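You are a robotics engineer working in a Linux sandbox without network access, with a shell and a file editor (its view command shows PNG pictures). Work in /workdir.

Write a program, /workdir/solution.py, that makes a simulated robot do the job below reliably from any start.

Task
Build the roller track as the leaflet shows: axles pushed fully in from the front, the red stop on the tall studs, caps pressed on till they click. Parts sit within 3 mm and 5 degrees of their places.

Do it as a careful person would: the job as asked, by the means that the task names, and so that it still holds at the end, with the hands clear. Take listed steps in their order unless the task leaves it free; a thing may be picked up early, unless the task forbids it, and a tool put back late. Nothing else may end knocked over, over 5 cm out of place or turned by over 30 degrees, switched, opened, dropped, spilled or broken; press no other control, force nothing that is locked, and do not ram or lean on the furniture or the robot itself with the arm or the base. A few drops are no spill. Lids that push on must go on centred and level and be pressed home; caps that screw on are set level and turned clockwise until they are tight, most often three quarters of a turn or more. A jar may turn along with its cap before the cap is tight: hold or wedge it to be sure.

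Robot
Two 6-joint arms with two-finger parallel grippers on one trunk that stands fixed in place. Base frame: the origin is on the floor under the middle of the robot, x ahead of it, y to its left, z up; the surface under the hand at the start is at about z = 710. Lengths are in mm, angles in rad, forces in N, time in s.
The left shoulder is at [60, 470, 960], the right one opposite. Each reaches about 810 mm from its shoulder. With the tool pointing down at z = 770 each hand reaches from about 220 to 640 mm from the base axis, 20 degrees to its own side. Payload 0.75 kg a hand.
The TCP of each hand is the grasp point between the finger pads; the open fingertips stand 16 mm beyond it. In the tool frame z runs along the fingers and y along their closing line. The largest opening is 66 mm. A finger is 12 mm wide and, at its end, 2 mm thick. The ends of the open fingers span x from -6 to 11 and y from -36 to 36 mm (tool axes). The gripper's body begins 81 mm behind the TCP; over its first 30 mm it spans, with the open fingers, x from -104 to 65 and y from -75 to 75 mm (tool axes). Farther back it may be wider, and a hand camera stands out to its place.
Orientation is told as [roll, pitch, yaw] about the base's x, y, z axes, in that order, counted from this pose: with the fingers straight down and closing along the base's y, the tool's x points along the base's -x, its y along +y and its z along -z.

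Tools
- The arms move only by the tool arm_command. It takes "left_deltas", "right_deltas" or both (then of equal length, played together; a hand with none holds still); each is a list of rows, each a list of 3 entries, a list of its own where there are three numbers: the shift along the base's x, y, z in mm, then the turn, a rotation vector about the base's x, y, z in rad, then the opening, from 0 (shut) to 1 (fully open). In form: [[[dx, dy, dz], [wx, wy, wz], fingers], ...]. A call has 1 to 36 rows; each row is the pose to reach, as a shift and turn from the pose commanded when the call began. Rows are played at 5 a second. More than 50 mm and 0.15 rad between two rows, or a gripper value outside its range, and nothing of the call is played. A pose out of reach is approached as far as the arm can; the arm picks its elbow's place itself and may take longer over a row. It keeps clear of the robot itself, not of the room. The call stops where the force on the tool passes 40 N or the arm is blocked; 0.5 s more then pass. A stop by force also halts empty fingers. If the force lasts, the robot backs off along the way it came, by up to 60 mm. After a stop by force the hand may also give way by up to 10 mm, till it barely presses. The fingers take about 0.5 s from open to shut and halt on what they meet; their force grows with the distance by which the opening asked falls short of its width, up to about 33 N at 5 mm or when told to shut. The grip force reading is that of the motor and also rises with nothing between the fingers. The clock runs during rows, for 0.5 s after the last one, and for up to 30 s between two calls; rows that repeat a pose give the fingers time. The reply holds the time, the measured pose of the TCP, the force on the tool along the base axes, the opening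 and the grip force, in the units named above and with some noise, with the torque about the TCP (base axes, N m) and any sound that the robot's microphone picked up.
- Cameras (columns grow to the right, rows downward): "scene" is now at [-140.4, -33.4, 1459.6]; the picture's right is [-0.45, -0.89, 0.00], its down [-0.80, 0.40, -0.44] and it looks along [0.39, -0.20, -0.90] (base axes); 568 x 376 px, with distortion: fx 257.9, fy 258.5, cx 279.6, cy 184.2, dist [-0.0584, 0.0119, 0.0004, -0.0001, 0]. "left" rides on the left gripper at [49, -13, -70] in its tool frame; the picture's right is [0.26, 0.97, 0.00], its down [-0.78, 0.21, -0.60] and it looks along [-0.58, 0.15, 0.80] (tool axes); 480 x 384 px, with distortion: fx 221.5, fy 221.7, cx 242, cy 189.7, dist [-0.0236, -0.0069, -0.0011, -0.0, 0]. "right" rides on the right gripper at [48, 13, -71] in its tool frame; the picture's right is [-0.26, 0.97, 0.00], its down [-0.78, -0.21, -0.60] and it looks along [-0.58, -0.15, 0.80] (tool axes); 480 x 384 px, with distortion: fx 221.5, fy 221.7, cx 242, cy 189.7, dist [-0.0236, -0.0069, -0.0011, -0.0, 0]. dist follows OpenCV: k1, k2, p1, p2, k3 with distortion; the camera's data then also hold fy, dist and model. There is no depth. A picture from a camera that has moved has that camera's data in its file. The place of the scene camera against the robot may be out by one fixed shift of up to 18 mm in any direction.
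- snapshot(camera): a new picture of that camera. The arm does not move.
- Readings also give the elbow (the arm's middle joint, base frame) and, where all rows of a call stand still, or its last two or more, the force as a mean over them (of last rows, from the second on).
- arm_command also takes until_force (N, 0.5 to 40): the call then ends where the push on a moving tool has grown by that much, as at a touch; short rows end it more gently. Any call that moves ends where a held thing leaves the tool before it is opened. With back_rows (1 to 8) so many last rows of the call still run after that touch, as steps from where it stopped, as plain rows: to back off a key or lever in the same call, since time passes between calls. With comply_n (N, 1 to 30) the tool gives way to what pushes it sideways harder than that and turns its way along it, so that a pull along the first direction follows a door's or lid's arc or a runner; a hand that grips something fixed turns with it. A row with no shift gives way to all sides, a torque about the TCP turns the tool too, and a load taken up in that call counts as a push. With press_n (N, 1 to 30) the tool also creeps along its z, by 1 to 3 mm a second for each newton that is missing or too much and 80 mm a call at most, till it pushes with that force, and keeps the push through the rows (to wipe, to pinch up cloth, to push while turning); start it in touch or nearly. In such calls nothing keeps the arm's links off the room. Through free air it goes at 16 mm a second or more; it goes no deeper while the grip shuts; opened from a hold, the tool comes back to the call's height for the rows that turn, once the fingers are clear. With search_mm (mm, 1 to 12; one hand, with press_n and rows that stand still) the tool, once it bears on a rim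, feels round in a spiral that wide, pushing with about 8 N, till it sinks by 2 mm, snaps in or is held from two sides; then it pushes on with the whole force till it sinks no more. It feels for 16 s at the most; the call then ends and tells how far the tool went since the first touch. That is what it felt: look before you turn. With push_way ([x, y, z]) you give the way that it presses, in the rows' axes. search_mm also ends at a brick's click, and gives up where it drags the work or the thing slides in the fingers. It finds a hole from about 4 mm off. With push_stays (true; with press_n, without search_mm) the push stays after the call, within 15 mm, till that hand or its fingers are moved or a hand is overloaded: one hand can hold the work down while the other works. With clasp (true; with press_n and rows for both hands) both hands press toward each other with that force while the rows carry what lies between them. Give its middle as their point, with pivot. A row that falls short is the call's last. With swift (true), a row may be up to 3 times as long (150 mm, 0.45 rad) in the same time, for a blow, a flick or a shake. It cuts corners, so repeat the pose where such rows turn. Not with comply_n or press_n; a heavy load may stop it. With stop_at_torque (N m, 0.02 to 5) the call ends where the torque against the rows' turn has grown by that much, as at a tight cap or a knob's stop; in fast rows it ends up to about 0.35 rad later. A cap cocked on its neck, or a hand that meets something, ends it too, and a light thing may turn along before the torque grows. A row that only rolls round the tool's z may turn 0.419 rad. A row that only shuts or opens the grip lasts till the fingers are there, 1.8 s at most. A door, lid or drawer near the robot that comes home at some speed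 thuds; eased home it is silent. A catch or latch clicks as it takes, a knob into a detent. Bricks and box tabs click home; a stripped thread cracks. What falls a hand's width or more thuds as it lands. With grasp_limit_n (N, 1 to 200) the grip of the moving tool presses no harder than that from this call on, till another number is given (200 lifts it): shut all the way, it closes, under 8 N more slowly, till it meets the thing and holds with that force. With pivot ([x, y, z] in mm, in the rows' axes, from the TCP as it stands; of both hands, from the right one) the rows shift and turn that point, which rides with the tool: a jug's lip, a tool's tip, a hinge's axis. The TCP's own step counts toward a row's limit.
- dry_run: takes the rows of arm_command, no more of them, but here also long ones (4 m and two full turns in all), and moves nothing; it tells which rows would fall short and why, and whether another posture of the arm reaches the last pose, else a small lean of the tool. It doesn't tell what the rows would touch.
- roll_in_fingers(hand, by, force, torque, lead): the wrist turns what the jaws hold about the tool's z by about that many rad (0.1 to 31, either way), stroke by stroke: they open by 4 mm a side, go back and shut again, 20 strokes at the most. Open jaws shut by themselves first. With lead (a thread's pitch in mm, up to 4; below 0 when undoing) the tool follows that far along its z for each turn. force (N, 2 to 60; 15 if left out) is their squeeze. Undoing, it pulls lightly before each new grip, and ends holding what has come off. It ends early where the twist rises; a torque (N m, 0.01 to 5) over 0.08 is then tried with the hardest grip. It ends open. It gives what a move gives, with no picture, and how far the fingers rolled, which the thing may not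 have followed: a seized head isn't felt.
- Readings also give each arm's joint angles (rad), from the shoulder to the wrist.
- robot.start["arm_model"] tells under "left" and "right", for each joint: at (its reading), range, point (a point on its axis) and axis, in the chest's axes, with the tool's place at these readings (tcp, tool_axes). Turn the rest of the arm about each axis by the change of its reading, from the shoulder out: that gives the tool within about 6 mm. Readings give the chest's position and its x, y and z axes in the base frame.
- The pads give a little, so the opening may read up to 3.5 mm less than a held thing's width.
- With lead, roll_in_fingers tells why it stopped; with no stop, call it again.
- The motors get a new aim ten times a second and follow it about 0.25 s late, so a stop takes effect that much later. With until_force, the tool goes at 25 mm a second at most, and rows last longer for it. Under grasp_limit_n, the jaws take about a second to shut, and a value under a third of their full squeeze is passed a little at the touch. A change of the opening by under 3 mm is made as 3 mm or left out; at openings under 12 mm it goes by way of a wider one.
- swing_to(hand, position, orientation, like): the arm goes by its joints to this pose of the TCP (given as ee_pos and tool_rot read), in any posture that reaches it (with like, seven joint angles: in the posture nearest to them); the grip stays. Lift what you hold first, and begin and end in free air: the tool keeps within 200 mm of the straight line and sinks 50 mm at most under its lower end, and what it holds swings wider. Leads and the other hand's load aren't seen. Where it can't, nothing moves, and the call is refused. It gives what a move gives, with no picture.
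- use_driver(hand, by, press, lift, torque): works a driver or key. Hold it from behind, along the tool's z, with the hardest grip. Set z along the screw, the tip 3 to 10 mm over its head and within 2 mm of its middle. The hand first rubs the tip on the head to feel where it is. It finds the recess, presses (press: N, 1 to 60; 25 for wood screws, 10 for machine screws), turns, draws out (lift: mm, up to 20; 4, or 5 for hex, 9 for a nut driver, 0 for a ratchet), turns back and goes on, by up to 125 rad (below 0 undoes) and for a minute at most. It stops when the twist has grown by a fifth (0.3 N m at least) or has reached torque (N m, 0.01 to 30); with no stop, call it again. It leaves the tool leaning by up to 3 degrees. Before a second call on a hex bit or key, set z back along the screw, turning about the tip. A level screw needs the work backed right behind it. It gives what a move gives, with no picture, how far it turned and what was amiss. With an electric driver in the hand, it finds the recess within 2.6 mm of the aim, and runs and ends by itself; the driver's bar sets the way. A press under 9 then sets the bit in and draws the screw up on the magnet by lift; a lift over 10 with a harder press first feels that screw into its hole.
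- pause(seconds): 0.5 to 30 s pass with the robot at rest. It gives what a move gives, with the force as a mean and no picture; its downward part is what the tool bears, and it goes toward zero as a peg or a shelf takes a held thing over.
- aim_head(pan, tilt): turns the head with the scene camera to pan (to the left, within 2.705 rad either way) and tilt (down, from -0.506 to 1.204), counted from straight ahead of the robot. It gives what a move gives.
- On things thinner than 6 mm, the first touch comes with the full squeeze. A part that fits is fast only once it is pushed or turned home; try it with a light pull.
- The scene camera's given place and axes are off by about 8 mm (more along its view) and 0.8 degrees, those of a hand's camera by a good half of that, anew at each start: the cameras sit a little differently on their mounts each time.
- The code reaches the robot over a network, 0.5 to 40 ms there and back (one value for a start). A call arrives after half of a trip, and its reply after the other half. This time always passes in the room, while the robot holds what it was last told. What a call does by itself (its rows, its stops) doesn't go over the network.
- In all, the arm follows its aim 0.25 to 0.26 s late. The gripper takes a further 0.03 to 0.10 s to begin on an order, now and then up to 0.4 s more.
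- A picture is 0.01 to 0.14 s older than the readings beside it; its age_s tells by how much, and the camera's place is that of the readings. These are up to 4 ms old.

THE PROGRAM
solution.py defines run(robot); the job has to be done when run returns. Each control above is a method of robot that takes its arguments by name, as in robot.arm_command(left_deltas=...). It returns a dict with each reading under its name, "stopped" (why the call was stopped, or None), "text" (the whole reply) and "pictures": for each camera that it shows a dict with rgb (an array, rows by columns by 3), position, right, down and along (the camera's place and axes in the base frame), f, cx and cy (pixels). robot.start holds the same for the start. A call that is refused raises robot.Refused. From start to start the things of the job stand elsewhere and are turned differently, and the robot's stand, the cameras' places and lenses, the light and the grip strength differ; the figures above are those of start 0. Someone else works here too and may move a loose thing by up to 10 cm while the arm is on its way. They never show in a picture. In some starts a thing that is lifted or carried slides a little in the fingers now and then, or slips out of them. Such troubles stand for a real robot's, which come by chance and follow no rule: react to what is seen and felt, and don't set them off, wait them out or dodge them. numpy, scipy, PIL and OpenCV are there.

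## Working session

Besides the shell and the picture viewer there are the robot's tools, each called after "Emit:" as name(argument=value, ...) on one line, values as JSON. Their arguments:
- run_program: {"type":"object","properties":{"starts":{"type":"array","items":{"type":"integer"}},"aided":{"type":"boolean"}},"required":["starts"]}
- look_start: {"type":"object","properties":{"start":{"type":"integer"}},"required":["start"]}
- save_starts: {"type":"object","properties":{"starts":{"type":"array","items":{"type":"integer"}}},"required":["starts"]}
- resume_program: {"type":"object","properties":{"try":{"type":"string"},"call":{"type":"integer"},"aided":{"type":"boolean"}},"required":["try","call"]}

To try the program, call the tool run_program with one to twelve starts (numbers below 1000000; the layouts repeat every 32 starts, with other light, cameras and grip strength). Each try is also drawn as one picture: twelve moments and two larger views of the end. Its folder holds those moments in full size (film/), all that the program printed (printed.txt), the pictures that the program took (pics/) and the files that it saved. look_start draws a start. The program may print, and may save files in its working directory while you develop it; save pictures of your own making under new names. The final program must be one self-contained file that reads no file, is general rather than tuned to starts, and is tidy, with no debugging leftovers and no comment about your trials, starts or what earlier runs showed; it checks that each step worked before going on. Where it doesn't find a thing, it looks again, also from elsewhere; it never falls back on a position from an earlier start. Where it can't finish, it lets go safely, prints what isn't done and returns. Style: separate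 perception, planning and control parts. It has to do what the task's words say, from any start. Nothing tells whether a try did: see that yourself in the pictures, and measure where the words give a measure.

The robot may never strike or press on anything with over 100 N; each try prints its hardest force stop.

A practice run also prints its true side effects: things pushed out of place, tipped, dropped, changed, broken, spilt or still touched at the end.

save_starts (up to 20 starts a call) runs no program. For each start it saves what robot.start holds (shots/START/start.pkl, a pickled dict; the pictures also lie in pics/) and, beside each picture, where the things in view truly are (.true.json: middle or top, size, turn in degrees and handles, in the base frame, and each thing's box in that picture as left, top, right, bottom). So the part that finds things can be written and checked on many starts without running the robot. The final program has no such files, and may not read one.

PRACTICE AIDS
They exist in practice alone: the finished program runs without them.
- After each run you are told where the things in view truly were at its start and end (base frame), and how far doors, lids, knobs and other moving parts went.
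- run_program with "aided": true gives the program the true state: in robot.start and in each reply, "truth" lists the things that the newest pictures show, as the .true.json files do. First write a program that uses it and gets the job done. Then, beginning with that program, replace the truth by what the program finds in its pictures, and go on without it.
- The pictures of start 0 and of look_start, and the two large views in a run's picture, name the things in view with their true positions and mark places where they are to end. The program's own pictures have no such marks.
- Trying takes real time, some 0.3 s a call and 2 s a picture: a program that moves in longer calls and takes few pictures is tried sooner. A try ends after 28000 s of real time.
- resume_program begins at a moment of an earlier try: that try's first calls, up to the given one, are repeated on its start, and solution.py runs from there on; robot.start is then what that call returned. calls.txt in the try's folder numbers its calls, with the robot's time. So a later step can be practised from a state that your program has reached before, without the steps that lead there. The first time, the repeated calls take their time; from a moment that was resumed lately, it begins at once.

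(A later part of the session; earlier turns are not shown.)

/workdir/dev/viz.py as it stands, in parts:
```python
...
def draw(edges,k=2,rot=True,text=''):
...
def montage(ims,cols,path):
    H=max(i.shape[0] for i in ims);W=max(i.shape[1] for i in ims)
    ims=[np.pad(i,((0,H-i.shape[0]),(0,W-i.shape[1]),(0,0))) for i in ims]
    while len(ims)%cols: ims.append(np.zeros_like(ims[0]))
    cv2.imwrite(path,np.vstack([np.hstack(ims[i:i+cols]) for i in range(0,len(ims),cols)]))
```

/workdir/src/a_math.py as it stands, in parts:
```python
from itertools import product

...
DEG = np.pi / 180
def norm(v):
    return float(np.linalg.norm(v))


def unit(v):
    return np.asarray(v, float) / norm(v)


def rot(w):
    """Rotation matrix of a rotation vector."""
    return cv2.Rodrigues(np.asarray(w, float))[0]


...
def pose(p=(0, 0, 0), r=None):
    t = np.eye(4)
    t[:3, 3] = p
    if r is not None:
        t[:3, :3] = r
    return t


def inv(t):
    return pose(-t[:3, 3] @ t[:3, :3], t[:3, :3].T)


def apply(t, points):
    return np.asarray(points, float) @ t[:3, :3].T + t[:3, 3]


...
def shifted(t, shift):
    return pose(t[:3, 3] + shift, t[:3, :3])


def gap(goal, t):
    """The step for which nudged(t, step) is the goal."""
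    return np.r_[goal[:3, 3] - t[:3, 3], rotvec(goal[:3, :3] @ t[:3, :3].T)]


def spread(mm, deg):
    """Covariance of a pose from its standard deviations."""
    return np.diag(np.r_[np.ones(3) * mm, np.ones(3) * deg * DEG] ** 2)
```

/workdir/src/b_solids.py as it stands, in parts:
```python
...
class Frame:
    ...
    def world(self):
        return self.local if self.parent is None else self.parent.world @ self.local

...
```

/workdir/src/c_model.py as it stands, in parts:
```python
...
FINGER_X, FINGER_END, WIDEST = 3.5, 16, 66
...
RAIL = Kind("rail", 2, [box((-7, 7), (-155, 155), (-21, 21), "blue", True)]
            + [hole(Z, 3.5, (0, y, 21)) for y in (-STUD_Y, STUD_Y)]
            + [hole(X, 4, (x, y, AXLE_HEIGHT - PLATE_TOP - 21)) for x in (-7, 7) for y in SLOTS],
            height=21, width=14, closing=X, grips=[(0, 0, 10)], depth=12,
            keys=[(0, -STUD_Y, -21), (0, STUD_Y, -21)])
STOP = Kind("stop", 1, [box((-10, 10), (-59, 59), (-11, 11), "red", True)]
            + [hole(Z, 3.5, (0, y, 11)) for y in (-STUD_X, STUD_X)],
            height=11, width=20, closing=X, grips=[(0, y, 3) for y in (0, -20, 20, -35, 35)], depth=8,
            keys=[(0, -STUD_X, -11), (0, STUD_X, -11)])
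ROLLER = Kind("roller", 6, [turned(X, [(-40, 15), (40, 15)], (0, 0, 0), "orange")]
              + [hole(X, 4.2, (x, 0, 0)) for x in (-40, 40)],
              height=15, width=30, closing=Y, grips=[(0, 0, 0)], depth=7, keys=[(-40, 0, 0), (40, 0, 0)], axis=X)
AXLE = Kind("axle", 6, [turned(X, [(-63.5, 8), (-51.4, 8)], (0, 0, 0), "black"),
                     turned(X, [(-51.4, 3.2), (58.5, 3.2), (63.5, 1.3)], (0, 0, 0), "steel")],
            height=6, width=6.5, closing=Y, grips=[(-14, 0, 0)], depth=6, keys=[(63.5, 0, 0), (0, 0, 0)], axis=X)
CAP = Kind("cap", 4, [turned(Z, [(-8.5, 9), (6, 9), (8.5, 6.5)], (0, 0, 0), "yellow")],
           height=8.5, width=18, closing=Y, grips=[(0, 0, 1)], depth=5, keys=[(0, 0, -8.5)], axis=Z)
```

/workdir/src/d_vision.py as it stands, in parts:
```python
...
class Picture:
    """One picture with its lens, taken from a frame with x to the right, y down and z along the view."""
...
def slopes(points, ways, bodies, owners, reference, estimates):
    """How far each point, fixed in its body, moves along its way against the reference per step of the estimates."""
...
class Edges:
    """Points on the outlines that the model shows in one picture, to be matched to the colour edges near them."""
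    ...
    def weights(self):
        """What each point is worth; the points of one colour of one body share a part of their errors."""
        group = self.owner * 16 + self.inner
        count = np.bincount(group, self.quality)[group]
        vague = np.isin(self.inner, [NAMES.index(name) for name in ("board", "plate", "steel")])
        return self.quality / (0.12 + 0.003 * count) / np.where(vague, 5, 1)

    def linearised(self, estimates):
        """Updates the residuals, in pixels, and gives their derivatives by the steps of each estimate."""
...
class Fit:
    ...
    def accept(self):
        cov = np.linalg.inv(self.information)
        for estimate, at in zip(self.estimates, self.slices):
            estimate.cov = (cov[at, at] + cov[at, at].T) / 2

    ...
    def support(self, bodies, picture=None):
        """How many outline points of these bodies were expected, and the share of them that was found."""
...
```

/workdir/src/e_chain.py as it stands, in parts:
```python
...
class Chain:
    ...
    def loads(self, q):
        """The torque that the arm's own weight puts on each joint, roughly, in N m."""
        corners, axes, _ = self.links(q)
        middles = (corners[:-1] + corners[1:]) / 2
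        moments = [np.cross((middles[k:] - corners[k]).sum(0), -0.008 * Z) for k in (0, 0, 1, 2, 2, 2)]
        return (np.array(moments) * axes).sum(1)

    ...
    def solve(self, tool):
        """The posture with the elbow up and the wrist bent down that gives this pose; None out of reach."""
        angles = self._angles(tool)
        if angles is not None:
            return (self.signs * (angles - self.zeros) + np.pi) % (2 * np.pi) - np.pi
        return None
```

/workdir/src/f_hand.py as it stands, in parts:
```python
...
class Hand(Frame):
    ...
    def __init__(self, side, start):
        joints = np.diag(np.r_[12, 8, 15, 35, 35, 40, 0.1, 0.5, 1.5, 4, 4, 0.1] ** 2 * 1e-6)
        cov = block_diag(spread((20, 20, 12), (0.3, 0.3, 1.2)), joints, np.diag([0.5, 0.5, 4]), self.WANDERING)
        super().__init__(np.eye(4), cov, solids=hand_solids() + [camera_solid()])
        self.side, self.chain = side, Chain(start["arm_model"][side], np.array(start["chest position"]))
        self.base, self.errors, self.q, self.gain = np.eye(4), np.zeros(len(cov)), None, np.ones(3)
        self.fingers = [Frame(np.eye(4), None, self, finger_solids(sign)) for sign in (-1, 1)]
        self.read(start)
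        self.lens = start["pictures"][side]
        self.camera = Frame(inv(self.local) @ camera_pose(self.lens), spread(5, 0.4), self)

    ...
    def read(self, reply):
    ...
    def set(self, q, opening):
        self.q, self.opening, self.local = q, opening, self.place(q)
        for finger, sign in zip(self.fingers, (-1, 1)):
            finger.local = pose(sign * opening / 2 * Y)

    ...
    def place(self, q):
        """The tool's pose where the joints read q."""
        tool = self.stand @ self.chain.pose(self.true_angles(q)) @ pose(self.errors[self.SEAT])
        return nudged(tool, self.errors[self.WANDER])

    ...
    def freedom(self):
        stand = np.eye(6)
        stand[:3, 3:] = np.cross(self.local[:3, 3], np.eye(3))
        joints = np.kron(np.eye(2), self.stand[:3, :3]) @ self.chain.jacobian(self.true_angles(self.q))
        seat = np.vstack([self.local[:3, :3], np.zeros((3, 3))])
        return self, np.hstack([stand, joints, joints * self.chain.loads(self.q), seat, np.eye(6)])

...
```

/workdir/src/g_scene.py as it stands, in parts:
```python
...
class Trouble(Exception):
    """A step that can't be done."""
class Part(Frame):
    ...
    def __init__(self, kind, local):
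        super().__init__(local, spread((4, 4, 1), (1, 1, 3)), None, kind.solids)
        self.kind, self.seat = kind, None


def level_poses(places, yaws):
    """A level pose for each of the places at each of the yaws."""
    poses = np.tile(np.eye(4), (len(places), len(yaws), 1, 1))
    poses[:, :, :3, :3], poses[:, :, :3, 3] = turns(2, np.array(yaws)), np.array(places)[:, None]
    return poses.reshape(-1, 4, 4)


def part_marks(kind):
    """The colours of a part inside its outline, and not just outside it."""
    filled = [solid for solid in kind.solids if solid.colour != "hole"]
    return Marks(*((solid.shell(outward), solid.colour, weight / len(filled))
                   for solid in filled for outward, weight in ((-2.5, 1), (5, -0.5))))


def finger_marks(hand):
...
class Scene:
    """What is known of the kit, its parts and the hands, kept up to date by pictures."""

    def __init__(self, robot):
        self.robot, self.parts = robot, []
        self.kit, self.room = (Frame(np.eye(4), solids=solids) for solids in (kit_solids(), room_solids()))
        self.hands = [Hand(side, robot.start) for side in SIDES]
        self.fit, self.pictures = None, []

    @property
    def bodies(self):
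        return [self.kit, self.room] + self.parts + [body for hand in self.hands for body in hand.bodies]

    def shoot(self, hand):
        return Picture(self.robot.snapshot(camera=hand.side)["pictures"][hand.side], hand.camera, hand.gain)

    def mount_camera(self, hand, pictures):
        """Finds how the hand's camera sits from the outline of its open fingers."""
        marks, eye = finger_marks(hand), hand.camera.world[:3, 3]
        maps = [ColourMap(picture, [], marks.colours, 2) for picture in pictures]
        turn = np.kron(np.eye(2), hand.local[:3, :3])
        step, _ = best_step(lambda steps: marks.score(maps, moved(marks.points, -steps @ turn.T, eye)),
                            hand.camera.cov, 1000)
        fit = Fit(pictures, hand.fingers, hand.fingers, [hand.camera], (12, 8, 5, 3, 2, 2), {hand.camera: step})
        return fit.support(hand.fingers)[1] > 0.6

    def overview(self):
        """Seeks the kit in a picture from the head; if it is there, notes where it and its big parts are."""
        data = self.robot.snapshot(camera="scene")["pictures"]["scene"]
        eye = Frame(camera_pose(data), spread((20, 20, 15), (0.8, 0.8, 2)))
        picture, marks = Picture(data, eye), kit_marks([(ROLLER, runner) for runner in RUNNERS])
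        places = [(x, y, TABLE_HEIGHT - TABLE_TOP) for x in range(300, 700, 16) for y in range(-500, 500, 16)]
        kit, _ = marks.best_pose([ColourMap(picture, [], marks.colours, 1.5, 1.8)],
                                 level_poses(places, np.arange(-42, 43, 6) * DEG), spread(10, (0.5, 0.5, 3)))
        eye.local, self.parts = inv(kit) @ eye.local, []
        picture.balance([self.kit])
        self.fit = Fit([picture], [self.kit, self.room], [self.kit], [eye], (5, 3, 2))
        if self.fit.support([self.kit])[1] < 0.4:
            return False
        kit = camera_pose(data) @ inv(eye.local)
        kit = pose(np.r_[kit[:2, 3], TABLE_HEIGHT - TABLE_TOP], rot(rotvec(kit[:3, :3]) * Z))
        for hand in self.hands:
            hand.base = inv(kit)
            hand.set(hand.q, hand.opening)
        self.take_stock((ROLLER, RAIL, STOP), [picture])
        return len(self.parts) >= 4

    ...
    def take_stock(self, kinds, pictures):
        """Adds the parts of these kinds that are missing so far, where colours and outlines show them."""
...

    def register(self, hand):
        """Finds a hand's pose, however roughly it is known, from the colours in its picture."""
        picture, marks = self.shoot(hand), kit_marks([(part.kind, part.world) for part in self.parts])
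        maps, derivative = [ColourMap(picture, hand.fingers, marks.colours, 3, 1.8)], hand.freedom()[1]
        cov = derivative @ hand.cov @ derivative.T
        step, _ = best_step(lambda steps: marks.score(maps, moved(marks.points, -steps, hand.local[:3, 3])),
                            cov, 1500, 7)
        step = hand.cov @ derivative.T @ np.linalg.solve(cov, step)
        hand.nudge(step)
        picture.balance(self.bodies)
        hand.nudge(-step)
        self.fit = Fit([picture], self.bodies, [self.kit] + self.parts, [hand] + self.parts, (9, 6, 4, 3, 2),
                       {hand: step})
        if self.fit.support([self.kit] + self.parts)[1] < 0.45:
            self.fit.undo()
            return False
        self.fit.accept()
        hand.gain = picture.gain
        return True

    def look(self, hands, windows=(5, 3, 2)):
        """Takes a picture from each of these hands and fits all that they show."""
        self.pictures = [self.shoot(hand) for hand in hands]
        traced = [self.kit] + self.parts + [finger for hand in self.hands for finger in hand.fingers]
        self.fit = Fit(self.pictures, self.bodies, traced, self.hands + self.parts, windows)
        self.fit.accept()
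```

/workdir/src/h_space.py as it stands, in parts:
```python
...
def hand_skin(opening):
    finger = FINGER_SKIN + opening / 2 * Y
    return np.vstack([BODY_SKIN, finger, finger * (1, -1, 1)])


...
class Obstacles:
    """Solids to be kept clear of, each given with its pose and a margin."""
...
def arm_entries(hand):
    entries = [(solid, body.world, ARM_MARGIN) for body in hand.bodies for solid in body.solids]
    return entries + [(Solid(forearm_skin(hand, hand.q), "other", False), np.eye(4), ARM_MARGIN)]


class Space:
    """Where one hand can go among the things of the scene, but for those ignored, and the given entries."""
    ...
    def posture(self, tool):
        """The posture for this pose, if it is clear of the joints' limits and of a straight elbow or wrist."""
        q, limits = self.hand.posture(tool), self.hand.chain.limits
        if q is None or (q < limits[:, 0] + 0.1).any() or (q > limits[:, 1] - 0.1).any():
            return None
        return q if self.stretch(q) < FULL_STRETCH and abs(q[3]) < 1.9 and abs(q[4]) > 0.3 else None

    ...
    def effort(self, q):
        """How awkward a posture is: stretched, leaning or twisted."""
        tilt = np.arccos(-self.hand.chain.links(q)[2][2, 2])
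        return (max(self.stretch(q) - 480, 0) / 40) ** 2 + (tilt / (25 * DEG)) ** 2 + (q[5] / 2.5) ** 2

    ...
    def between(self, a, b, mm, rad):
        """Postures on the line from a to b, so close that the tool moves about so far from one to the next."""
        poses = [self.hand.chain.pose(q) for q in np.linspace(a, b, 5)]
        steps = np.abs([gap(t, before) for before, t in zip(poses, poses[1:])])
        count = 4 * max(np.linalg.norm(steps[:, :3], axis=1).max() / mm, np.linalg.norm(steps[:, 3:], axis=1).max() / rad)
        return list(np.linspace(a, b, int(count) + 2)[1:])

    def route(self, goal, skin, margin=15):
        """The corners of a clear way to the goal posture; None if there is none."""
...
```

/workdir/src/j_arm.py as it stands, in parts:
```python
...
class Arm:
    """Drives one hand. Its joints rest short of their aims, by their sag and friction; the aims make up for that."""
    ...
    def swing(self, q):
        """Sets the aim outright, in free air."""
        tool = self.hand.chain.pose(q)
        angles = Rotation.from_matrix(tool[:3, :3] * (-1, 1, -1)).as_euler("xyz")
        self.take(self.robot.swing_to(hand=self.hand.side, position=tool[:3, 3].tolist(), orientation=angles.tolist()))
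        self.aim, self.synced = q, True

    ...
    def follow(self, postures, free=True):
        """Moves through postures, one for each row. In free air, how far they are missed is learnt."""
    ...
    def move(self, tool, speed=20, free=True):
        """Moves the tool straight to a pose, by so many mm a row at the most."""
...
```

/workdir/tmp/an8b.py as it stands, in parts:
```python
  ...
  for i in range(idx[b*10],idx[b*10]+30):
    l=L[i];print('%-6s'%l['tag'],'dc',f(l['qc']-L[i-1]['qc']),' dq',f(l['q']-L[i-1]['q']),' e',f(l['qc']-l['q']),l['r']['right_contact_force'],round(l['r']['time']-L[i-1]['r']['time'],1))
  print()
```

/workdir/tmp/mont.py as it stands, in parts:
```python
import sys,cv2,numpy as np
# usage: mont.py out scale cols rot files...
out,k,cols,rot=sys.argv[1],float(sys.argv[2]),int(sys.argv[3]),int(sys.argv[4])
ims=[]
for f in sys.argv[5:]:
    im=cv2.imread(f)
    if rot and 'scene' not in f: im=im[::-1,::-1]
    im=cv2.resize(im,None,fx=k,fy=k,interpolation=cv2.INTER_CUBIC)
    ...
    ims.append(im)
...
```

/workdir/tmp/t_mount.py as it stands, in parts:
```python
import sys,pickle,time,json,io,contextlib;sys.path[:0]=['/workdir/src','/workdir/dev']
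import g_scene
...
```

```bash
cd /workdir; cat > src/i_plan.py <<'E'
from h_space import *

LEANS = np.array([0, 15, -15, 25, -25, 35, -35, 45, -45]) * DEG
# How much wider than a part the fingers are when they reach for it and when they let go of it.
REACH_PLAY, RELEASE_PLAY = 16, 7


def basis(first, second):
    """The rotation whose x is along the first vector and whose y is as near as can be to the second."""
    third = unit(np.cross(first, second))
    return np.c_[unit(first), np.cross(third, unit(first)), third]


def grips(kind):
    """The poses, in a part's frame, in which the tool can hold it."""
    for point, side, lean in product(kind.grips, (1, -1), LEANS):
        r = rot(kind.closing * lean) @ basis(np.cross(side * kind.closing, -Z), side * kind.closing)
        yield pose(point - r @ (FINGER_X, 0, FINGER_END - kind.depth), r)


def spins(kind, t):
    """The poses that are the same as this one but for a turn about a round part's axis."""
    if kind.axis is None:
        return [t]
    if kind is CAP:
        return [t @ pose(r=rot(Z * angle)) for angle in np.arange(0, 360, 20) * DEG]
    level = basis(t[:3, 0], np.cross(Z, t[:3, 0]))
    return [pose(t[:3, 3], level @ rot(X * angle)) for angle in LEANS]


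def as_picked(kind, t):
    """The poses in which a part lying at t may come to be in the fingers, each with a cost; they can tip a bar."""
    skews = [(t @ pose(r=rot(Y * angle * DEG)), abs(angle) / 2.5) for angle in (7, -7, 14, -14) if kind.axis is None]
    return [(spun, 0) for spun in spins(kind, t)] + skews


def as_placed(kind, t):
    """The poses that do for a part that is to be at t."""
    ends = [t] if kind in (AXLE, CAP) else [t, t @ pose(r=rot(Z * np.pi))]
    return [(spun, 0) for end in ends for spun in spins(kind, end)]


def cheapest(space, options, grip, skin, shifts, bound=np.inf):
    """Of the (pose, cost) options for a part, the best for the arm at all the shifts; gives (cost, pose)."""
    ranked, best = [], (bound, None)
    for t, cost in options:
        postures = list(takewhile(lambda q: q is not None, (space.posture(shifted(t @ grip, s)) for s in shifts)))
        if len(postures) == len(shifts):
            ranked.append((cost + max(map(space.effort, postures)), t, postures))
    for cost, t, postures in sorted(ranked, key=lambda entry: entry[0]):
        if cost >= best[0]:
            break
        clearance = min(space.clearance(q, skin, 4) for q in postures)
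        if clearance > 0.5 and cost + 4 - clearance < best[0]:
            best = (cost + 4 - clearance, t)
    return best


class Seat:
    """Where a part is to go: it is let go at the pose, having come along the way for the length of the stroke."""

    def __init__(self, t, way=-Z, stroke=30):
        self.pose, self.way, self.stroke = t, way, stroke

    def best(self, space, kind, grip, bound=np.inf):
        return cheapest(space, as_placed(kind, self.pose), grip, hand_skin(kind.width + RELEASE_PLAY),
                        [0 * self.way, -self.stroke * self.way], bound)


Transfer = namedtuple("Transfer", "cost hand picked grip")


def plan_transfer(scene, part, lying, seat, bound=40):
    """The best hand and grip to take a part that lies at a pose to a seat; with no hand if there is none."""
    kind, best = part.kind, Transfer(bound, None, None, None)
    itself = [(solid, lying, 0) for solid in kind.solids if solid.colour != "hole"]
    for hand in scene.hands[::-1]:
        picking, placing = Space(scene, hand, itself, [part]), Space(scene, hand, (), [part])
        for grip in grips(kind):
            cost, placed = seat.best(placing, kind, grip, best.cost)
            if placed is not None:
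                more, picked = cheapest(picking, as_picked(kind, lying), grip, hand_skin(kind.width + REACH_PLAY),
                                        [0 * Z, 25 * Z], best.cost - cost)
                if picked is not None:
                    best = Transfer(cost + more, hand, picked, grip)
    return best


def views(space, target, distances, elevations=(20, 35, 50, 70)):
    """The postures in which the hand's camera has the target just clear of its fingertips, the best first."""
    hand, found = space.hand, []
    sight = hand.camera.local[:3, :3] @ unit((0, -0.2, 1))
    for azimuth, elevation, roll in product(np.arange(0, 360, 22.5) * DEG, np.array(elevations) * DEG, (0, -0.7, 0.7)):
        way = rot(Z * azimuth) @ rot(Y * elevation) @ X
        r = rot(way * roll) @ basis(way, np.cross(Z, way)) @ basis(sight, Y).T
        for distance in distances:
            q = space.posture(pose(target - distance * way - r @ hand.camera.local[:3, 3], r))
            if q is not None:
                found.append((distance / 25 + space.effort(q) / 4, q))
    return [q for _, q in sorted(found, key=lambda entry: entry[0])]


def plan_view(scene, space, part, others=(), count=14):
    """The posture from which a free hand's camera, along with those of the others, tells most of a part's keys."""
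    hand, keys, skin = space.hand, apply(part.world, part.kind.keys), hand_skin(WIDEST)
    now, opening, chosen = hand.q, hand.opening, []
    for q in [now] + views(space, keys[0], (150, 190, 240, 300, 380, 480)):
        eye = apply(hand.place(q), hand.camera.local[:3, 3])
        if all(norm(eye - other) > 70 for other, _ in chosen) and space.clearance(q, skin, 18) >= (18 if chosen else 12):
            chosen.append((eye, q))
            if len(chosen) == count:
                break
    doubts = []
    for _, q in chosen:
        hand.set(q, WIDEST)
        doubts.append(scene.doubt(part, [hand, *others]) * (0.8 if q is now else 1))
    hand.set(now, opening)
    return [chosen[k][1] for k in np.argsort(doubts)]
E
python - <<'E'
s=open('/workdir/src/a_math.py').read()
s=s.replace("from itertools import product","from collections import namedtuple\nfrom itertools import product, takewhile")
open('/workdir/src/a_math.py','w').write(s)
s=open('/workdir/src/g_scene.py').read()
a=s.index("    def look(self")
s=s[:a]+'''    @property
    def traced(self):
        return [self.kit] + self.parts + [finger for hand in self.hands for finger in hand.fingers]

    def look(self, hands, windows=(5, 3, 2)):
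        """Takes a picture from each of these hands and fits all that they show."""
        self.pictures = [self.shoot(hand) for hand in hands]
        for part in self.parts:
            part.cov = part.cov + (spread(0.1, 0.1) if part.parent is None else part.sliding())
        for hand in self.hands:
            hand.cov[hand.WANDER, hand.WANDER] += spread(0.2, 0.05)
        self.fit = Fit(self.pictures, self.bodies, self.traced, self.hands + self.parts, windows)
        self.fit.accept()

    def doubt(self, part, hands):
        """By how many mm pictures from these hands would leave the keys of a part in doubt."""
        estimates = self.hands + [part]
        information = block_diag(*(np.linalg.inv(hand.cov + 0.3 * hand.prior) for hand in self.hands),
                                 np.linalg.inv(spread(2, 2)))
        for hand in hands:
            edges = Edges(Picture(hand.lens, hand.camera), self.bodies, self.traced)
            jacobian = edges.linearised(estimates)
            information += jacobian.T @ (jacobian * edges.weights()[:, None])
        keys = apply(part.world, part.kind.keys)
        jacobian = slopes(keys.repeat(3, 0), np.tile(np.eye(3), (len(keys), 1)), [part], np.zeros(keys.size, int),
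                          self.kit, estimates)
        return np.sqrt(np.trace(jacobian @ np.linalg.solve(information, jacobian.T)) / len(keys))
'''
s=s.replace('''        self.kind, self.seat = kind, None
''','''        self.kind, self.seat = kind, None

    def sliding(self):
        """How a held part may have moved between the pads."""
        return spread((0.5, 0.1, 0.5), (0.15, 0.7, 0.15))

    def attach(self, hand, picked):
        """Notes that the hand has shut on the part, which has centred it and turned it flat to the pads."""
        t = inv(hand.world) @ picked
        across = t[:3, :3] @ self.kind.closing
        square = rot(np.cross(across, Y * np.sign(across[1]))) @ t[:3, :3]
        self.local, self.parent = pose(t[:3, 3] * (1, 0, 1), square), hand
        self.cov = spread((1, 0.5, 1), (1, 2, 1))

    def detach(self):
        self.local, self.parent, self.cov = self.world, None, spread(1.5, 1.5)
''')
open('/workdir/src/g_scene.py','w').write(s)
s=open('/workdir/src/f_hand.py').read()
s=s.replace("        self.side, self.chain =","        self.prior = cov.copy()\n        self.side, self.chain =")
open('/workdir/src/f_hand.py','w').write(s)
E
cat > src/k_robot.py <<'E'
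from j_arm import *


class Worker:
    """Both arms and the cameras together: going places, looking, taking hold and letting go."""

    def __init__(self, robot):
        self.robot, self.scene = robot, Scene(robot)
        self.arms = [Arm(robot, self.scene, hand) for hand in self.scene.hands]

    def other(self, arm):
        return self.arms[1 - self.arms.index(arm)]

    def load(self, arm):
        return next((part for part in self.scene.parts if part.parent is arm.hand), None)

    def skin(self, arm):
        part = self.load(arm)
        held = [] if part is None else [apply(part.local, part.kind.skin)]
        return np.vstack([hand_skin(arm.hand.opening)] + held)

    def space(self, arm):
        return Space(self.scene, arm.hand, arm_entries(self.other(arm).hand))

    def rest_posture(self, arm):
        return arm.hand.chain.solve(pose((330, 340 if arm is self.arms[0] else -420, 1010), np.diag([-1.0, 1, -1])))

    def try_travel(self, arm, goal):
        """Goes to a posture by a clear way, if there is one."""
        space, skin = self.space(arm), self.skin(arm)
        corners = space.route(goal, skin) if space.clearance(goal, skin, 1) > 0 else None
        if corners is None:
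            return False
        postures = []
        for a, b in zip([arm.hand.q] + corners, corners):
            if np.abs(a - b).max() > 1e-6:
                line = space.between(a, b, 25, 0.085)
                share = np.arange(1, len(line) + 1) / len(line)
                postures += [a + (b - a) * s for s in share * share * (3 - 2 * share)]
        if postures and not arm.follow(postures):
            raise Trouble("an arm was stopped on its way: " + str(arm.reply["stopped"]))
        return True

    def travel(self, arm, goal):
        """Goes to a posture, sending the other arm to its rest if that is in the way."""
        if goal is not None and not self.try_travel(arm, goal):
            self.try_travel(self.other(arm), self.rest_posture(self.other(arm)))
            goal = goal if self.try_travel(arm, goal) else None
        if goal is None:
            raise Trouble("no clear way was found")

    def make_room(self, arm, tools):
        """Sends the other arm to its rest if it is in the way of the hand at any of these poses."""
        other, skin = self.other(arm), self.skin(arm)
        obstacles = Obstacles(arm_entries(other.hand))
        if any(obstacles.clearance(apply(tool, skin), 5) < 5 for tool in tools):
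            self.try_travel(other, self.rest_posture(other))

    def survey(self):
        """Finds the kit and its parts, and how each arm and camera really stands."""
        scene = self.scene
        shots = [[Picture(hand.lens, hand.camera)] for hand in scene.hands]
        for arm, pictures in zip(self.arms, shots):
            arm.swing(self.rest_posture(arm))
            pictures.append(scene.shoot(arm.hand))
        for pan in (None, -0.4, 0, -0.8, 0.4):
            if pan is not None:
                self.robot.aim_head(pan=pan, tilt=1.0)
            if scene.overview():
                break
        else:
            raise Trouble("the kit was not found")
        for arm, pictures, side in zip(self.arms, shots, (1, -1)):
            hand, known = arm.hand, False
            for target, distance in (((-50, 90), 330), ((-40, 230), 260), ((-60, 60), 250)):
                space = self.space(arm)
                options = views(space, np.array([target[0], target[1] * side, 0]), (distance, distance + 60), (50, 65))
                if not any(space.clearance(q, self.skin(arm), 50) >= 50 and self.try_travel(arm, q) for q in options):
                    continue
                if known:
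                    scene.look([hand], (10, 6, 4, 3, 2))
                else:
                    pictures.append(scene.shoot(hand))
                    known = scene.mount_camera(hand, pictures) and scene.register(hand)
                if known:
                    scene.take_stock(KINDS, scene.pictures)
            if not known:
                raise Trouble(f"the {hand.side} camera did not find the kit")
            self.travel(arm, self.rest_posture(arm))

    def pick(self, part, transfer):
        arm, kind = self.arms[self.scene.hands.index(transfer.hand)], part.kind
        relative = inv(part.world) @ transfer.picked

        def tool(back):
            return part.world @ relative @ transfer.grip @ pose(-back * Z)

        if arm.opening < WIDEST:
            arm.grip(WIDEST)
        self.make_room(arm, [tool(0), tool(30)])
        self.travel(arm, arm.hand.posture(tool(55)))
        self.scene.look([arm.hand], (8, 5, 3, 2))
        arm.move(tool(28))
        self.scene.look([arm.hand])
        arm.opening = kind.width + REACH_PLAY
        arm.move(tool(6), 10)
        self.scene.look([arm.hand])
        arm.move(tool(0), 6)
        self.scene.look([arm.hand])
        arm.grip(0)
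        part.attach(arm.hand, part.world @ relative)
        arm.move(shifted(arm.hand.local, 25 * Z), 10)
        return arm

    def watch(self, arm, goal):
        """Brings the other hand's camera to where it sees the held part best on its way to the goal."""
        part, watcher, hand = self.load(arm), self.other(arm), arm.hand
        entries, now = arm_entries(hand), hand.q
        hand.set(hand.posture(goal @ inv(part.local)), hand.opening)
        entries += arm_entries(hand)
        hand.set(now, hand.opening)
        if watcher.opening < WIDEST:
            watcher.grip(WIDEST)
        return any(self.try_travel(watcher, q)
                   for q in plan_view(self.scene, Space(self.scene, watcher.hand, entries), part, [hand]))
E
cat >> src/c_model.py <<'E'
KINDS = (ROLLER, RAIL, STOP, CAP, AXLE)
E
python - <<'E'
s=open('/workdir/src/g_scene.py').read()
s=s.replace("        hand.gain = picture.gain\n","        hand.gain, self.pictures = picture.gain, [picture]\n")
open('/workdir/src/g_scene.py','w').write(s)
E
cat > dev/harness.py <<'E'
"""Dev wrapper: logs every call, overlays of every fit, checkpoints."""
import sys,pickle,time,os,io,traceback,builtins,json
sys.path[:0]=['/workdir/src','/workdir/dev']
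import numpy as np,cv2
import g_scene,d_vision,viz,j_arm
from g_scene import *
np.set_printoptions(precision=1,suppress=True,linewidth=220)
LOG=open('log.txt','w',buffering=1);CALLS=[];STATE=dict(n=0,t=0,truth=None,draw=True,job=None);CPU0=time.process_time()
def say(*a): builtins._print('%4d %6.1f'%(STATE['n'],STATE['t']),*a,file=LOG)
if not hasattr(builtins,'_print'): builtins._print=builtins.print
for m in list(sys.modules.values()):
    if getattr(m,'__file__',None) and '/workdir/src' in m.__file__: m.print=say
class Spy:
    def __init__(s,robot): s.robot=robot;s.start=robot.start;s.Refused=robot.Refused;STATE['t']=robot.start.get('time',0)
    def __getattr__(s,name):
        f=getattr(s.robot,name)
        def call(**k):
            r=f(**k);STATE['n']+=1
            if 'time' in r: STATE['t']=r['time']
            if 'truth' in r: STATE['truth']=r['truth']
            if name!='snapshot':
                CALLS.append((STATE['n'],name,k,{a:b for a,b in r.items() if a not in('pictures','truth')}))
                if r.get('stopped'): say('STOPPED',name,r['stopped'])
                for l in r.get('text','').split('\n'):
                    if any(w in l for w in('sound','heard','click','thud','short','reach')): say('TEXT',l[:200])
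            return r
        return call
def show(scene,tag=''):
    if not STATE['draw'] or scene.fit is None: return
    os.makedirs('fit',exist_ok=True)
    ims=[viz.draw(e,1.5,text='%d %s'%(STATE['n'],tag)) for e in scene.fit.edges]
    if ims: viz.montage(ims,len(ims),'fit/%04d.jpg'%STATE['n'])
def wrap(cls,name,after):
    f=getattr(cls,name)
    def g(s,*a,**k):
        t=time.process_time();r=f(s,*a,**k);after(s,r,time.process_time()-t,*a,**k);return r
    setattr(cls,name,g)
def d6(v): return np.r_[v[:3],v[3:]/DEG]
def after_look(s,r,dt,hands,*a,**k):
    show(s,'look');f=s.fit
    out=['%s %s'%(h.side[0],d6(h.freedom()[1]@f.total[f.slices[f.estimates.index(h)]])) for h in hands if h in f.estimates]
    out+=['%s %s %d/%.2f'%(p.kind.name,d6(f.total[f.slices[f.estimates.index(p)]]),*f.support([p])) for p in s.parts if p.parent and p in f.estimates]
    say('look %.2fs'%dt,'kit %d/%.2f'%f.support([s.kit]+s.parts),*out)
wrap(Scene,'look',after_look)
wrap(Scene,'register',lambda s,r,dt,h:(show(s,'register'),say('register',h.side,r,'%d/%.2f'%s.fit.support([s.kit]+s.parts),d6(h.freedom()[1]@h.errors),'%.1fs'%dt)))
wrap(Scene,'overview',lambda s,r,dt:(show(s,'overview'),say('overview',r,inv(s.hands[0].base)[:3,3],len(s.parts),'%.1fs'%dt)))
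wrap(Scene,'mount_camera',lambda s,r,dt,h,p:say('mount',h.side,r,h.camera.local[:3,3],'%.1fs'%dt))
MOVES=[]
def after_follow(s,r,dt,postures,*a,**k):
    h=s.hand;MOVES.append((STATE['n'],h.side,postures[-1],h.q,s.aim,s.way,s.bias.copy(),h.chain.loads(h.q)))
    say('  move',h.side[0],len(postures),'miss',d6(gap(h.local,h.place(postures[-1]))),'q',(h.q-postures[-1])*1e3,'F',s.reply[h.side+'_contact_force'],'w',h.opening)
wrap(j_arm.Arm,'follow',after_follow)
class Pick(pickle.Pickler):
    def persistent_id(s,o):
        import c_model
        if isinstance(o,Spy): return 'robot'
        if isinstance(o,c_model.Kind): return 'kind:'+o.name.upper()
        if isinstance(o,(d_vision.Fit,d_vision.Picture)): return 'none'
def save(job,tag):
    os.makedirs('ck',exist_ok=True);Pick(open('ck/%04d.pkl'%STATE['n'],'wb')).dump((job,STATE['n']));say('== checkpoint',tag,'cpu %.0f'%(time.process_time()-CPU0))
def load(path,robot):
    import c_model
    class Un(pickle.Unpickler):
        def persistent_load(s,i): return robot if i=='robot' else None if i=='none' else getattr(c_model,i[5:])
    job,STATE['n']=Un(open(path,'rb')).load();job.scene.pictures=[];return job
def main(robot,f):
    for m in list(sys.modules.values()):
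        if getattr(m,'__file__',None) and '/workdir/src' in m.__file__: m.print=say
    try: f(Spy(robot))
    except Exception: say(traceback.format_exc());builtins._print(traceback.format_exc()[-700:])
    else: builtins._print(' '*1500)
    finally: pickle.dump((CALLS,MOVES),open('calls.pkl','wb'));say('end cpu %.0f'%(time.process_time()-CPU0))
E
cat > solution.py <<'E'
import sys;sys.path[:0]=['/workdir/src','/workdir/dev']
from harness import *
from k_robot import *
def job(robot):
    w=Worker(robot);w.survey();S=w.scene
    for p in S.parts: say(p.kind.name,d6(gap(p.world,np.eye(4))))
    save(w,'surveyed')
    rail=max((p for p in S.parts if p.kind is RAIL),key=lambda p:p.world[0,3])
    seat=Seat(pose((48,0,33)),-Z,80)
    t=time.process_time();tr=plan_transfer(S,rail,rail.world,seat);say('plan',tr.cost,tr.hand.side,tr.grip,time.process_time()-t)
    arm=w.pick(rail,tr)
    _,goal=seat.best(Space(S,arm.hand),RAIL,inv(rail.local))
    w.travel(arm,arm.hand.posture(shifted(goal,Z*92)@inv(rail.local)))
    t=time.process_time();say('watch',w.watch(arm,goal),time.process_time()-t)
    S.look(S.hands,(8,5,3,2))
    for d in (86,82,79,77):
        arm.move(shifted(goal,Z*d)@inv(rail.local),5);S.look(S.hands)
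        say('keys',apply(rail.world,RAIL.keys)-apply(goal,RAIL.keys))
    save(w,'above')
def run(robot): main(robot,job)
E
```

```text
(no output)
```

Emit:
run_program(starts=[12,0], aided=true)

```text
start 12: the program ran to its end; ended at 91 s after 48 calls; force stops 0; side effects: rt rail1 is still touched; picture: runs/011_start12/film.png
truly, at the start (base frame, mm): blue side rail middle [308.0, -155.0, 743.0], turned -90.0 degrees; blue side rail middle [356.0, -155.0, 743.0], turned -90.0 degrees; orange roller middle [339.0, 161.0, 737.0], turned -90.0 degrees; headed axle middle [354.0, -370.0, 734.0], turned -90.0 degrees; orange roller middle [339.0, 103.0, 737.0], turned -90.0 degrees; headed axle middle [354.0, -420.0, 734.0], turned -90.0 degrees; orange roller middle [339.0, 45.0, 737.0], turned -90.0 degrees; headed axle middle [354.0, -470.0, 734.0], turned -90.0 degrees; orange roller middle [451.0, 161.0, 737.0], turned -90.0 degrees; headed axle middle [506.0, -370.0, 734.0], turned -90.0 degrees; orange roller middle [451.0, 103.0, 737.0], turned -90.0 degrees; headed axle middle [506.0, -420.0, 734.0], turned -90.0 degrees; orange roller middle [451.0, 45.0, 737.0], turned -90.0 degrees; headed axle middle [506.0, -470.0, 734.0], turned -90.0 degrees; red end stop middle [571.0, -155.0, 733.0], turned -90.0 degrees; yellow stud cap middle [549.0, 165.0, 730.0], turned -90.0 degrees
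truly, at the end (base frame, mm): blue side rail middle [308.0, -155.0, 743.0], turned -90.0 degrees; blue side rail middle [516.0, -156.0, 831.0], turned 90.0 degrees; orange roller middle [339.0, 161.0, 737.0], turned -90.0 degrees; headed axle middle [354.0, -370.0, 734.0], turned -90.0 degrees; orange roller middle [339.0, 103.0, 737.0], turned -90.0 degrees; headed axle middle [354.0, -420.0, 734.0], turned -90.0 degrees; orange roller middle [339.0, 45.0, 737.0], turned -90.0 degrees; headed axle middle [354.0, -470.0, 734.0], turned -90.0 degrees; orange roller middle [451.0, 161.0, 737.0], turned -90.0 degrees; headed axle middle [506.0, -370.0, 734.0], turned -90.0 degrees; orange roller middle [451.0, 103.0, 737.0], turned -90.0 degrees; headed axle middle [506.0, -420.0, 734.0], turned -90.0 degrees; orange roller middle [451.0, 45.0, 737.0], turned -90.0 degrees; headed axle middle [506.0, -470.0, 734.0], turned -90.0 degrees; red end stop middle [571.0, -155.0, 733.0], turned -90.0 degrees; yellow stud cap middle [549.0, 165.0, 730.0], turned -90.0 degrees

start 0: the program ran to its end; ended at 82 s after 47 calls; force stops 0; side effects: rt rail1 is still touched; picture: runs/011_start0/film.png
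truly, at the start (base frame, mm): blue side rail middle [308.0, -255.0, 743.0], turned -90.0 degrees; blue side rail middle [356.0, -255.0, 743.0], turned -90.0 degrees; orange roller middle [339.0, 61.0, 737.0], turned -90.0 degrees; headed axle middle [354.0, -470.0, 734.0], turned -90.0 degrees; orange roller middle [339.0, 3.0, 737.0], turned -90.0 degrees; headed axle middle [354.0, -520.0, 734.0], turned -90.0 degrees; orange roller middle [338.0, -55.0, 737.0], turned -90.0 degrees; headed axle middle [354.0, -570.0, 734.0], turned -90.0 degrees; orange roller middle [451.0, 61.0, 737.0], turned -90.0 degrees; headed axle middle [506.0, -470.0, 734.0], turned -90.0 degrees; orange roller middle [451.0, 3.0, 737.0], turned -90.0 degrees; headed axle middle [506.0, -520.0, 734.0], turned -90.0 degrees; orange roller middle [450.0, -55.0, 737.0], turned -90.0 degrees; headed axle middle [506.0, -570.0, 734.0], turned -90.0 degrees; red end stop middle [571.0, -255.0, 733.0], turned -90.0 degrees; yellow stud cap middle [549.0, 65.0, 730.0], turned -90.0 degrees
truly, at the end (base frame, mm): blue side rail middle [308.0, -255.0, 743.0], turned -90.0 degrees; blue side rail middle [515.0, -255.0, 831.0], turned -90.0 degrees; orange roller middle [339.0, 61.0, 737.0], turned -90.0 degrees; headed axle middle [354.0, -470.0, 734.0], turned -90.0 degrees; orange roller middle [339.0, 3.0, 737.0], turned -90.0 degrees; headed axle middle [354.0, -520.0, 734.0], turned -90.0 degrees; orange roller middle [338.0, -55.0, 737.0], turned -90.0 degrees; headed axle middle [354.0, -570.0, 734.0], turned -90.0 degrees; headed axle middle [506.0, -470.0, 734.0], turned -90.0 degrees; orange roller middle [451.0, 3.0, 737.0], turned -90.0 degrees; headed axle middle [506.0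, -520.0, 734.0], turned -90.0 degrees; orange roller middle [450.0, -55.0, 737.0], turned -90.0 degrees; headed axle middle [506.0, -570.0, 734.0], turned -90.0 degrees; red end stop middle [571.0, -255.0, 733.0], turned -90.0 degrees; yellow stud cap middle [539.0, -27.0, 730.0], turned -69.0 degrees; yellow stud cap middle [548.0, -79.0, 730.0], turned -90.0 degrees
```

```bash
cd /workdir; cat runs/011_start12/log.txt | cut -c1-230; ls runs/011_start12/fit; head -5 runs/011_start12/calls.txt
```

```text
   5    3.0 roller [-129.9  316.6   12.4    0.     0.     0. ] 0.93
   5    3.0 roller [-19.2 317.1  15.8  -0.1   0.    0.1] 0.88
   5    3.0 roller [-131.1  199.8   14.4   -0.     0.    -0. ] 0.91
   5    3.0 roller [-131.1  257.4   13.3    0.    -0.    -0. ] 0.92
   5    3.0 roller [-19.2 199.4  14.8   0.    0.   -0. ] 0.88
   5    3.0 roller [-17.5 259.8  12.7  -0.    0.    0. ] 0.93
   5    3.0 rail [-158.8    4.9   21.7    0.    -0.     0. ] 0.57
   5    3.0 rail [-112.4    5.1   18.8    0.    -0.    -0. ] 0.56
   5    3.0 stop [105.4   2.5  12.4  -0.    0.   -0.1] 0.7
   5    3.0 roller 18 0.94
   5    3.0 roller 14 0.86
   5    3.0 roller 12 0.92
   5    3.0 roller 19 0.84
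   5    3.0 roller 14 1.0
   5    3.0 roller 11 0.91
   5    3.0 rail 61 0.54
   5    3.0 rail 42 0.93
   5    3.0 stop 23 0.96
   5    3.0 overview True [ 464.5 -155.8  722. ] 9 5.1s
   6   11.7   move l 14 miss [-1.   1.   0.9  0.2  0.2  0.1] q [ 0.4 -3.   0.6  0.3  6.9  2.4] F [-1.6, 4.9, 0.1] w 66.0
   7   11.7 mount left True [ 45.4 -13.5 -75.6] 0.6s
   8   11.7 register left True 1150/0.82 [-3.9  3.  -3.7  1.8 -0.7 -0.7] 1.4s
   8   11.7 cap [ 78.7 272.9  10.3  -0.   -0.   -0.5] 1.12
   8   11.7 cap [ 78.1 321.   10.8  -0.   -0.   -0.7] 1.09
   8   11.7 cap [ 58.8 220.2  10.2   0.   -0.   -0.6] 0.29
   8   11.7 cap [ 65.4 223.8  11.    0.   -0.   -0.6] 0.16
   8   11.7 axle [-55.8  31.6   6.4   0.    0.   -1.6] 0.73
   8   11.7 axle [-56.3  14.7   6.8   0.    0.   -1.6] 0.65
   8   11.7 axle [-57.9  48.    7.8   0.    0.   -1.6] 0.79
   8   11.7 axle [-58.1  68.    7.3   0.    0.   -1.6] 0.68
   8   11.7 axle [-119.1   80.7    8.2   -0.    -0.    -1.5] 0.65
   8   11.7 axle [-57.7  81.    7.1   0.    0.   -1.6] 0.63
   8   11.7 cap 21 1.0
   8   11.7 cap 25 1.0
   8   11.7 cap 8 1.0
   8   11.7 axle 5 0.0
   8   11.7 axle 5 0.0
   8   11.7 axle 3 0.0
   8   11.7 axle 6 0.0
   8   11.7 axle 38 0.76
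   8   11.7 axle 5 0.2
   9   23.3   move l 6 miss [-0.5 -0.2  1.4 -0.1 -0.5 -0.3] q [ 3.1 -6.3  5.6 -5.1 -5.6 -0.2] F [-3.9, 4.0, -0.2] w 66.0
  10   23.3 look 0.20s kit 841/0.74 l [ 2.3  0.2  1.3  0.1 -0.2  0.2]
  10   23.3 cap [ 81.6 175.8   9.2  -0.   -0.    1.4] 0.63
  10   23.3 axle [ 10.3 156.1   7.3  -0.    0.   -0. ] 0.84
  10   23.3 axle [ -1.  156.    7.5   0.   -0.   -0. ] 0.57
  10   23.3 axle [-57.3 154.2   6.7   0.    0.    0.1] 0.43
  10   23.3 axle [ -8.  155.3   7.9  -0.    0.    3.1] 0.54
  10   23.3 axle [171.5 290.6   6.8   0.    0.   -0.7] 0.3
  10   23.3 cap 18 0.56
  10   23.3 axle 14 0.21
  10   23.3 axle 4 0.0
  10   23.3 axle 25 0.48
  10   23.3 axle 4 0.0
  10   23.3 axle 44 0.11
  11   34.3   move l 18 miss [ 0.1 -0.9 -0.2 -0.  -0.1  0. ] q [ 1.2  2.7 -3.9 -1.7  0.8  2.1] F [-3.0, 4.2, 0.0] w 66.0
  12   34.3 look 0.21s kit 1037/0.77 l [ 1.5 -0.3  0.9  0.2 -0.   0.2]
  12   34.3 axle [-218.  -171.7    6.    -0.     0.     1.5] 0.74
  12   34.3 axle [  0.8 150.9   7.7   0.    0.    0.1] 0.82
  12   34.3 axle [-132.4 -375.4    6.9   -0.    -0.     3.1] 0.64
  12   34.3 axle [-232.6 -176.3    4.8    0.     0.     1.4] 0.63
  12   34.3 axle 39 0.26
  12   34.3 axle 26 0.62
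  12   34.3 axle 41 0.05
  12   34.3 axle 36 0.06
  13   44.9   move l 23 miss [ 0.3 -0.7  1.6 -0.  -0.1  0. ] q [ 2.1 -0.7 -4.6 -0.6  3.1  2.8] F [4.3, -2.4, 0.6] w 66.0
  14   47.0   move r 7 miss [-0.5  0.3  1.5  0.   0.1 -0.1] q [ 1.  -2.3 -2.5  0.7  5.6  2.2] F [-3.1, -2.7, 0.8] w 66.0
  15   47.0 mount right True [ 54.1  15.7 -67.9] 0.5s
  16   47.0 register right True 1050/0.75 [-2.6 -1.   2.5 -1.2 -1.1  0.4] 1.5s
  16   47.0 axle [ -73.3 -216.5    5.6    0.    -0.    -3.1] 0.83
  16   47.0 axle [ -74.1 -267.4    6.     0.    -0.    -3.1] 0.85
  16   47.0 axle [-227.6   84.9    5.4   -0.    -0.    -1.5] 0.62
  16   47.0 axle 67 0.79
  16   47.0 axle 74 0.73
  16   47.0 axle 86 0.3
  17   54.4   move r 6 miss [-0.4  1.2  1.1  0.2 -0.3  0.1] q [ 2.1 -6.   3.8  3.9 -3.8 -2.3] F [0.2, 0.5, 2.0] w 66.0
  18   54.4 look 0.17s kit 757/0.86 r [-0.3  0.3 -2.  -0.5 -0.5 -0. ]
  18   54.4 axle [-116.1 -266.4    6.    -0.     0.    -0. ] 0.79
  18   54.4 axle 70 0.69
  19   57.9   move r 7 miss [ 1.3 -0.8 -1.2 -0.  -0.2 -0.1] q [-2.6  2.3  1.3 -1.9 -6.1  0.4] F [-4.9, -3.2, 0.3] w 66.0
  20   57.9 look 0.24s kit 1322/0.77 r [-1.9 -0.7 -3.4 -0.3 -0.6 -0.1]
  21   60.9   move r 10 miss [-0.3 -0.5  0.6 -0.  -0.1  0.1] q [-1.2 -2.5  0.5 -0.6  1.  -2.4] F [4.1, 1.0, 0.9] w 66.0
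  21   60.9 roller [-130.3  316.8   13.3    0.6    0.3    0.3]
  21   60.9 roller [-19.1 316.5  15.5  -3.    0.8   0.5]
  21   60.9 roller [-130.9  200.7   14.2   -1.2   -0.6    0.2]
  21   60.9 roller [-129.7  258.5   10.7    1.8   -1.2    0.2]
  21   60.9 roller [-15.8 200.6  13.9   1.9   3.1  -1.1]
  21   60.9 roller [-17.7 258.7  13.7  -1.3  -0.1   0.1]
  21   60.9 rail [-160.6   -0.2   19.6   -0.2   -0.1    0.2]
  21   60.9 rail [-112.5    0.    20.5    0.1   -0.1    0.1]
  21   60.9 stop [102.7   0.4  11.5   0.1  -1.1   0. ]
  21   60.9 cap [ 79.1 272.8   8.8  -0.9  -1.  -29.9]
  21   60.9 cap [ 79.2 320.9   9.9  -1.2  -1.2 -40.6]
  21   60.9 cap [ 59.3 218.8   9.9   0.1  -1.3 -35.4]
  21   60.9 axle [-116.5   77.1    8.4   -0.7   -0.4  -92.7]
  21   60.9 cap [ 80.2 176.6   7.8   0.   -1.1  81.1]
  21   60.9 axle [-55.6 155.7   7.4   1.2   0.6   2.4]
  21   60.9 axle [  2.3 155.8   7.4   0.    1.1   2.4]
  21   60.9 axle [ -74.9 -216.     8.6    0.6   -0.8 -179.3]
  21   60.9 axle [ -74.6 -267.     8.6    0.3    0.  -179.1]
  21   60.9 axle [-114.5 -269.     6.8   -1.     0.8    0.3]
  21   60.9 == checkpoint surveyed cpu 36
  21   60.9 plan 4.79145333601087 right [[ 0.  -1.   0.   0. ]
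 [-1.   0.  -0.3  4.4]
 [ 0.3  0.  -1.  13. ]
 [ 0.   0.   0.   1. ]] 0.13857004599999811
  22   65.5   move r 19 miss [ 0.1  0.2  0.2  0.  -0.1 -0.2] q [ 0.2 -0.3 -0.5 -0.1  0.   4.2] F [-5.1, -4.5, 0.7] w 66.0
  23   65.5 look 0.21s kit 1270/0.67 r [ 1.7  1.1  0.6 -0.3 -0.6 -0.3]
  24   66.7   move r 2 miss [ 0.1  1.7  3.4  0.1 -0.1 -0.1] q [ 1.8 -3.5 -7.1  1.6  9.3  1.4] F [0.7, 2.0, 1.4] w 66.0
  25   66.7 look 0.14s kit 1094/0.62 r [ 0.8  0.1  1.1 -0.  -0.  -0.1]
  26   67.9   move r 3 miss [-0.9  2.3  0.5  0.1 -0.1  0.2] q [ 4.8  0.4 -3.6  0.3  1.2  1.2] F [0.2, 1.0, 1.3] w 30.1
  27   67.9 look 0.12s kit 632/0.56 r [-0.2 -0.3 -0.4 -0.   0.  -0. ]
  28   69.0   move r 2 miss [ 0.4 -0.1 -0.3  0.1 -0.   0.1] q [-0.9 -0.1  1.1 -0.1 -3.2 -1.8] F [1.3, 2.0, 2.1] w 30.1
  29   69.0 look 0.11s kit 564/0.54 r [-0.   0.3  0.2  0.1 -0.  -0.1]
  31   71.2   move r 3 miss [-0.8 -3.1 -6.3 -0.6  0.3 -0. ] q [-1.8 12.3  4.2 -3.6 -4.8  1.6] F [4.3, 4.5, -6.1] w 13.9
  33   80.7   move r 41 miss [ 0.6 -2.7 -3.9 -0.2  0.2 -0.1] q [-4.5  5.2  3.4 -0.4 -2.9 -4.3] F [-2.9, -2.3, -1.2] w 13.9
  34   86.2   move l 20 miss [-0.5  1.9 -0.5 -0.1  0.2 -0. ] q [-2.9 -5.   9.9  5.1 -6.1 -2.9] F [-3.3, 4.1, 1.8] w 66.0
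  34   86.2 watch True 1.0704620260000013
  36   86.2 look 0.35s kit 1387/0.67 l [ 0.1 -1.4  0.9 -0.3  0.2 -0.2] r [ 2.  -0.7  0.4 -0.  -0.1 -0.2] rail [ 0.1 -0.1 -0.4 -0.2 -0.3  0. ] 285/0.93
  37   87.5   move r 2 miss [-0.8 -1.  -1.1 -0.2  0.3 -0.1] q [-0.2  0.8  1.5 -2.3  3.   3.3] F [1.7, 1.1, -0.4] w 13.9
  39   87.5 look 0.23s kit 1449/0.67 l [-0.2  0.2 -1.   0.1  0.1  0. ] r [-0.2  0.3 -0.1  0.  -0.  -0. ] rail [ 0.1  0.  -0.1  0.  -0.   0. ] 292/0.94
  39   87.5 keys [[-0.8 -0.7 84.2]
 [-1.4 -0.7 85.5]]
  40   88.5   move r 1 miss [-1.5  1.2 -0.4  0.1  0.1  0.4] q [ 2.5 -0.3  2.   2.4  0.1 -5.1] F [1.0, 0.4, -1.0] w 13.9
  42   88.5 look 0.23s kit 1411/0.71 l [ 0.2 -0.2 -0.1 -0.  -0.  -0. ] r [ 0.6 -0.8  0.5 -0.1 -0.1 -0. ] rail [-0.1  0.  -0.1  0.   0.   0. ] 287/0.94
  42   88.5 keys [[-1.8  0.3 82.3]
 [ 0.   0.3 82.2]]
  43   89.5   move r 1 miss [-0.2  0.5  1.7  0.  -0.1 -0. ] q [ 1.  -2.9 -0.3 -0.3  1.6  2.2] F [0.8, -0.5, -0.4] w 13.9
  45   89.5 look 0.24s kit 1412/0.70 l [-0.1 -0.3  0.7 -0.1 -0.   0. ] r [-0.5  0.1 -0.8 -0.   0.1  0. ] rail [-0.1 -0.   0.3 -0.1 -0.  -0. ] 284/0.94
  45   89.5 keys [[-0.9  0.6 79.6]
 [-0.8  0.6 79.5]]
  46   90.5   move r 1 miss [-0.5 -1.1 -0.8 -0.2  0.3 -0.2] q [-1.2  0.9  0.7 -0.6  3.7  2.6] F [-1.0, -0.3, -0.7] w 13.9
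  48   90.5 look 0.21s kit 1398/0.72 l [ 0.1 -0.2  0.1 -0.   0.  -0. ] r [-0.1  0.3  0.2  0.  -0.   0. ] rail [ 0.2  0.  -0.1  0.   0.   0. ] 286/0.95
  48   90.5 keys [[-0.4 -0.8 76.3]
 [-1.1 -0.8 76.8]]
  48   90.5 == checkpoint above cpu 39
  48   90.5 end cpu 39
0005.jpg
0008.jpg
0010.jpg
0012.jpg
0016.jpg
0018.jpg
0020.jpg
0023.jpg
0025.jpg
0027.jpg
0029.jpg
0036.jpg
0039.jpg
0042.jpg
0045.jpg
0048.jpg
1 1.5 s swing_to
2 1.5 s snapshot
3 3.0 s swing_to
4 3.0 s snapshot
5 3.0 s snapshot
```

```bash
cd /workdir; python tmp/mont.py tmp/m.png 1 3 0 runs/011_start12/fit/00{08,10,12,16,18,20,23,25,29}.jpg
```

```text
(no output)
```

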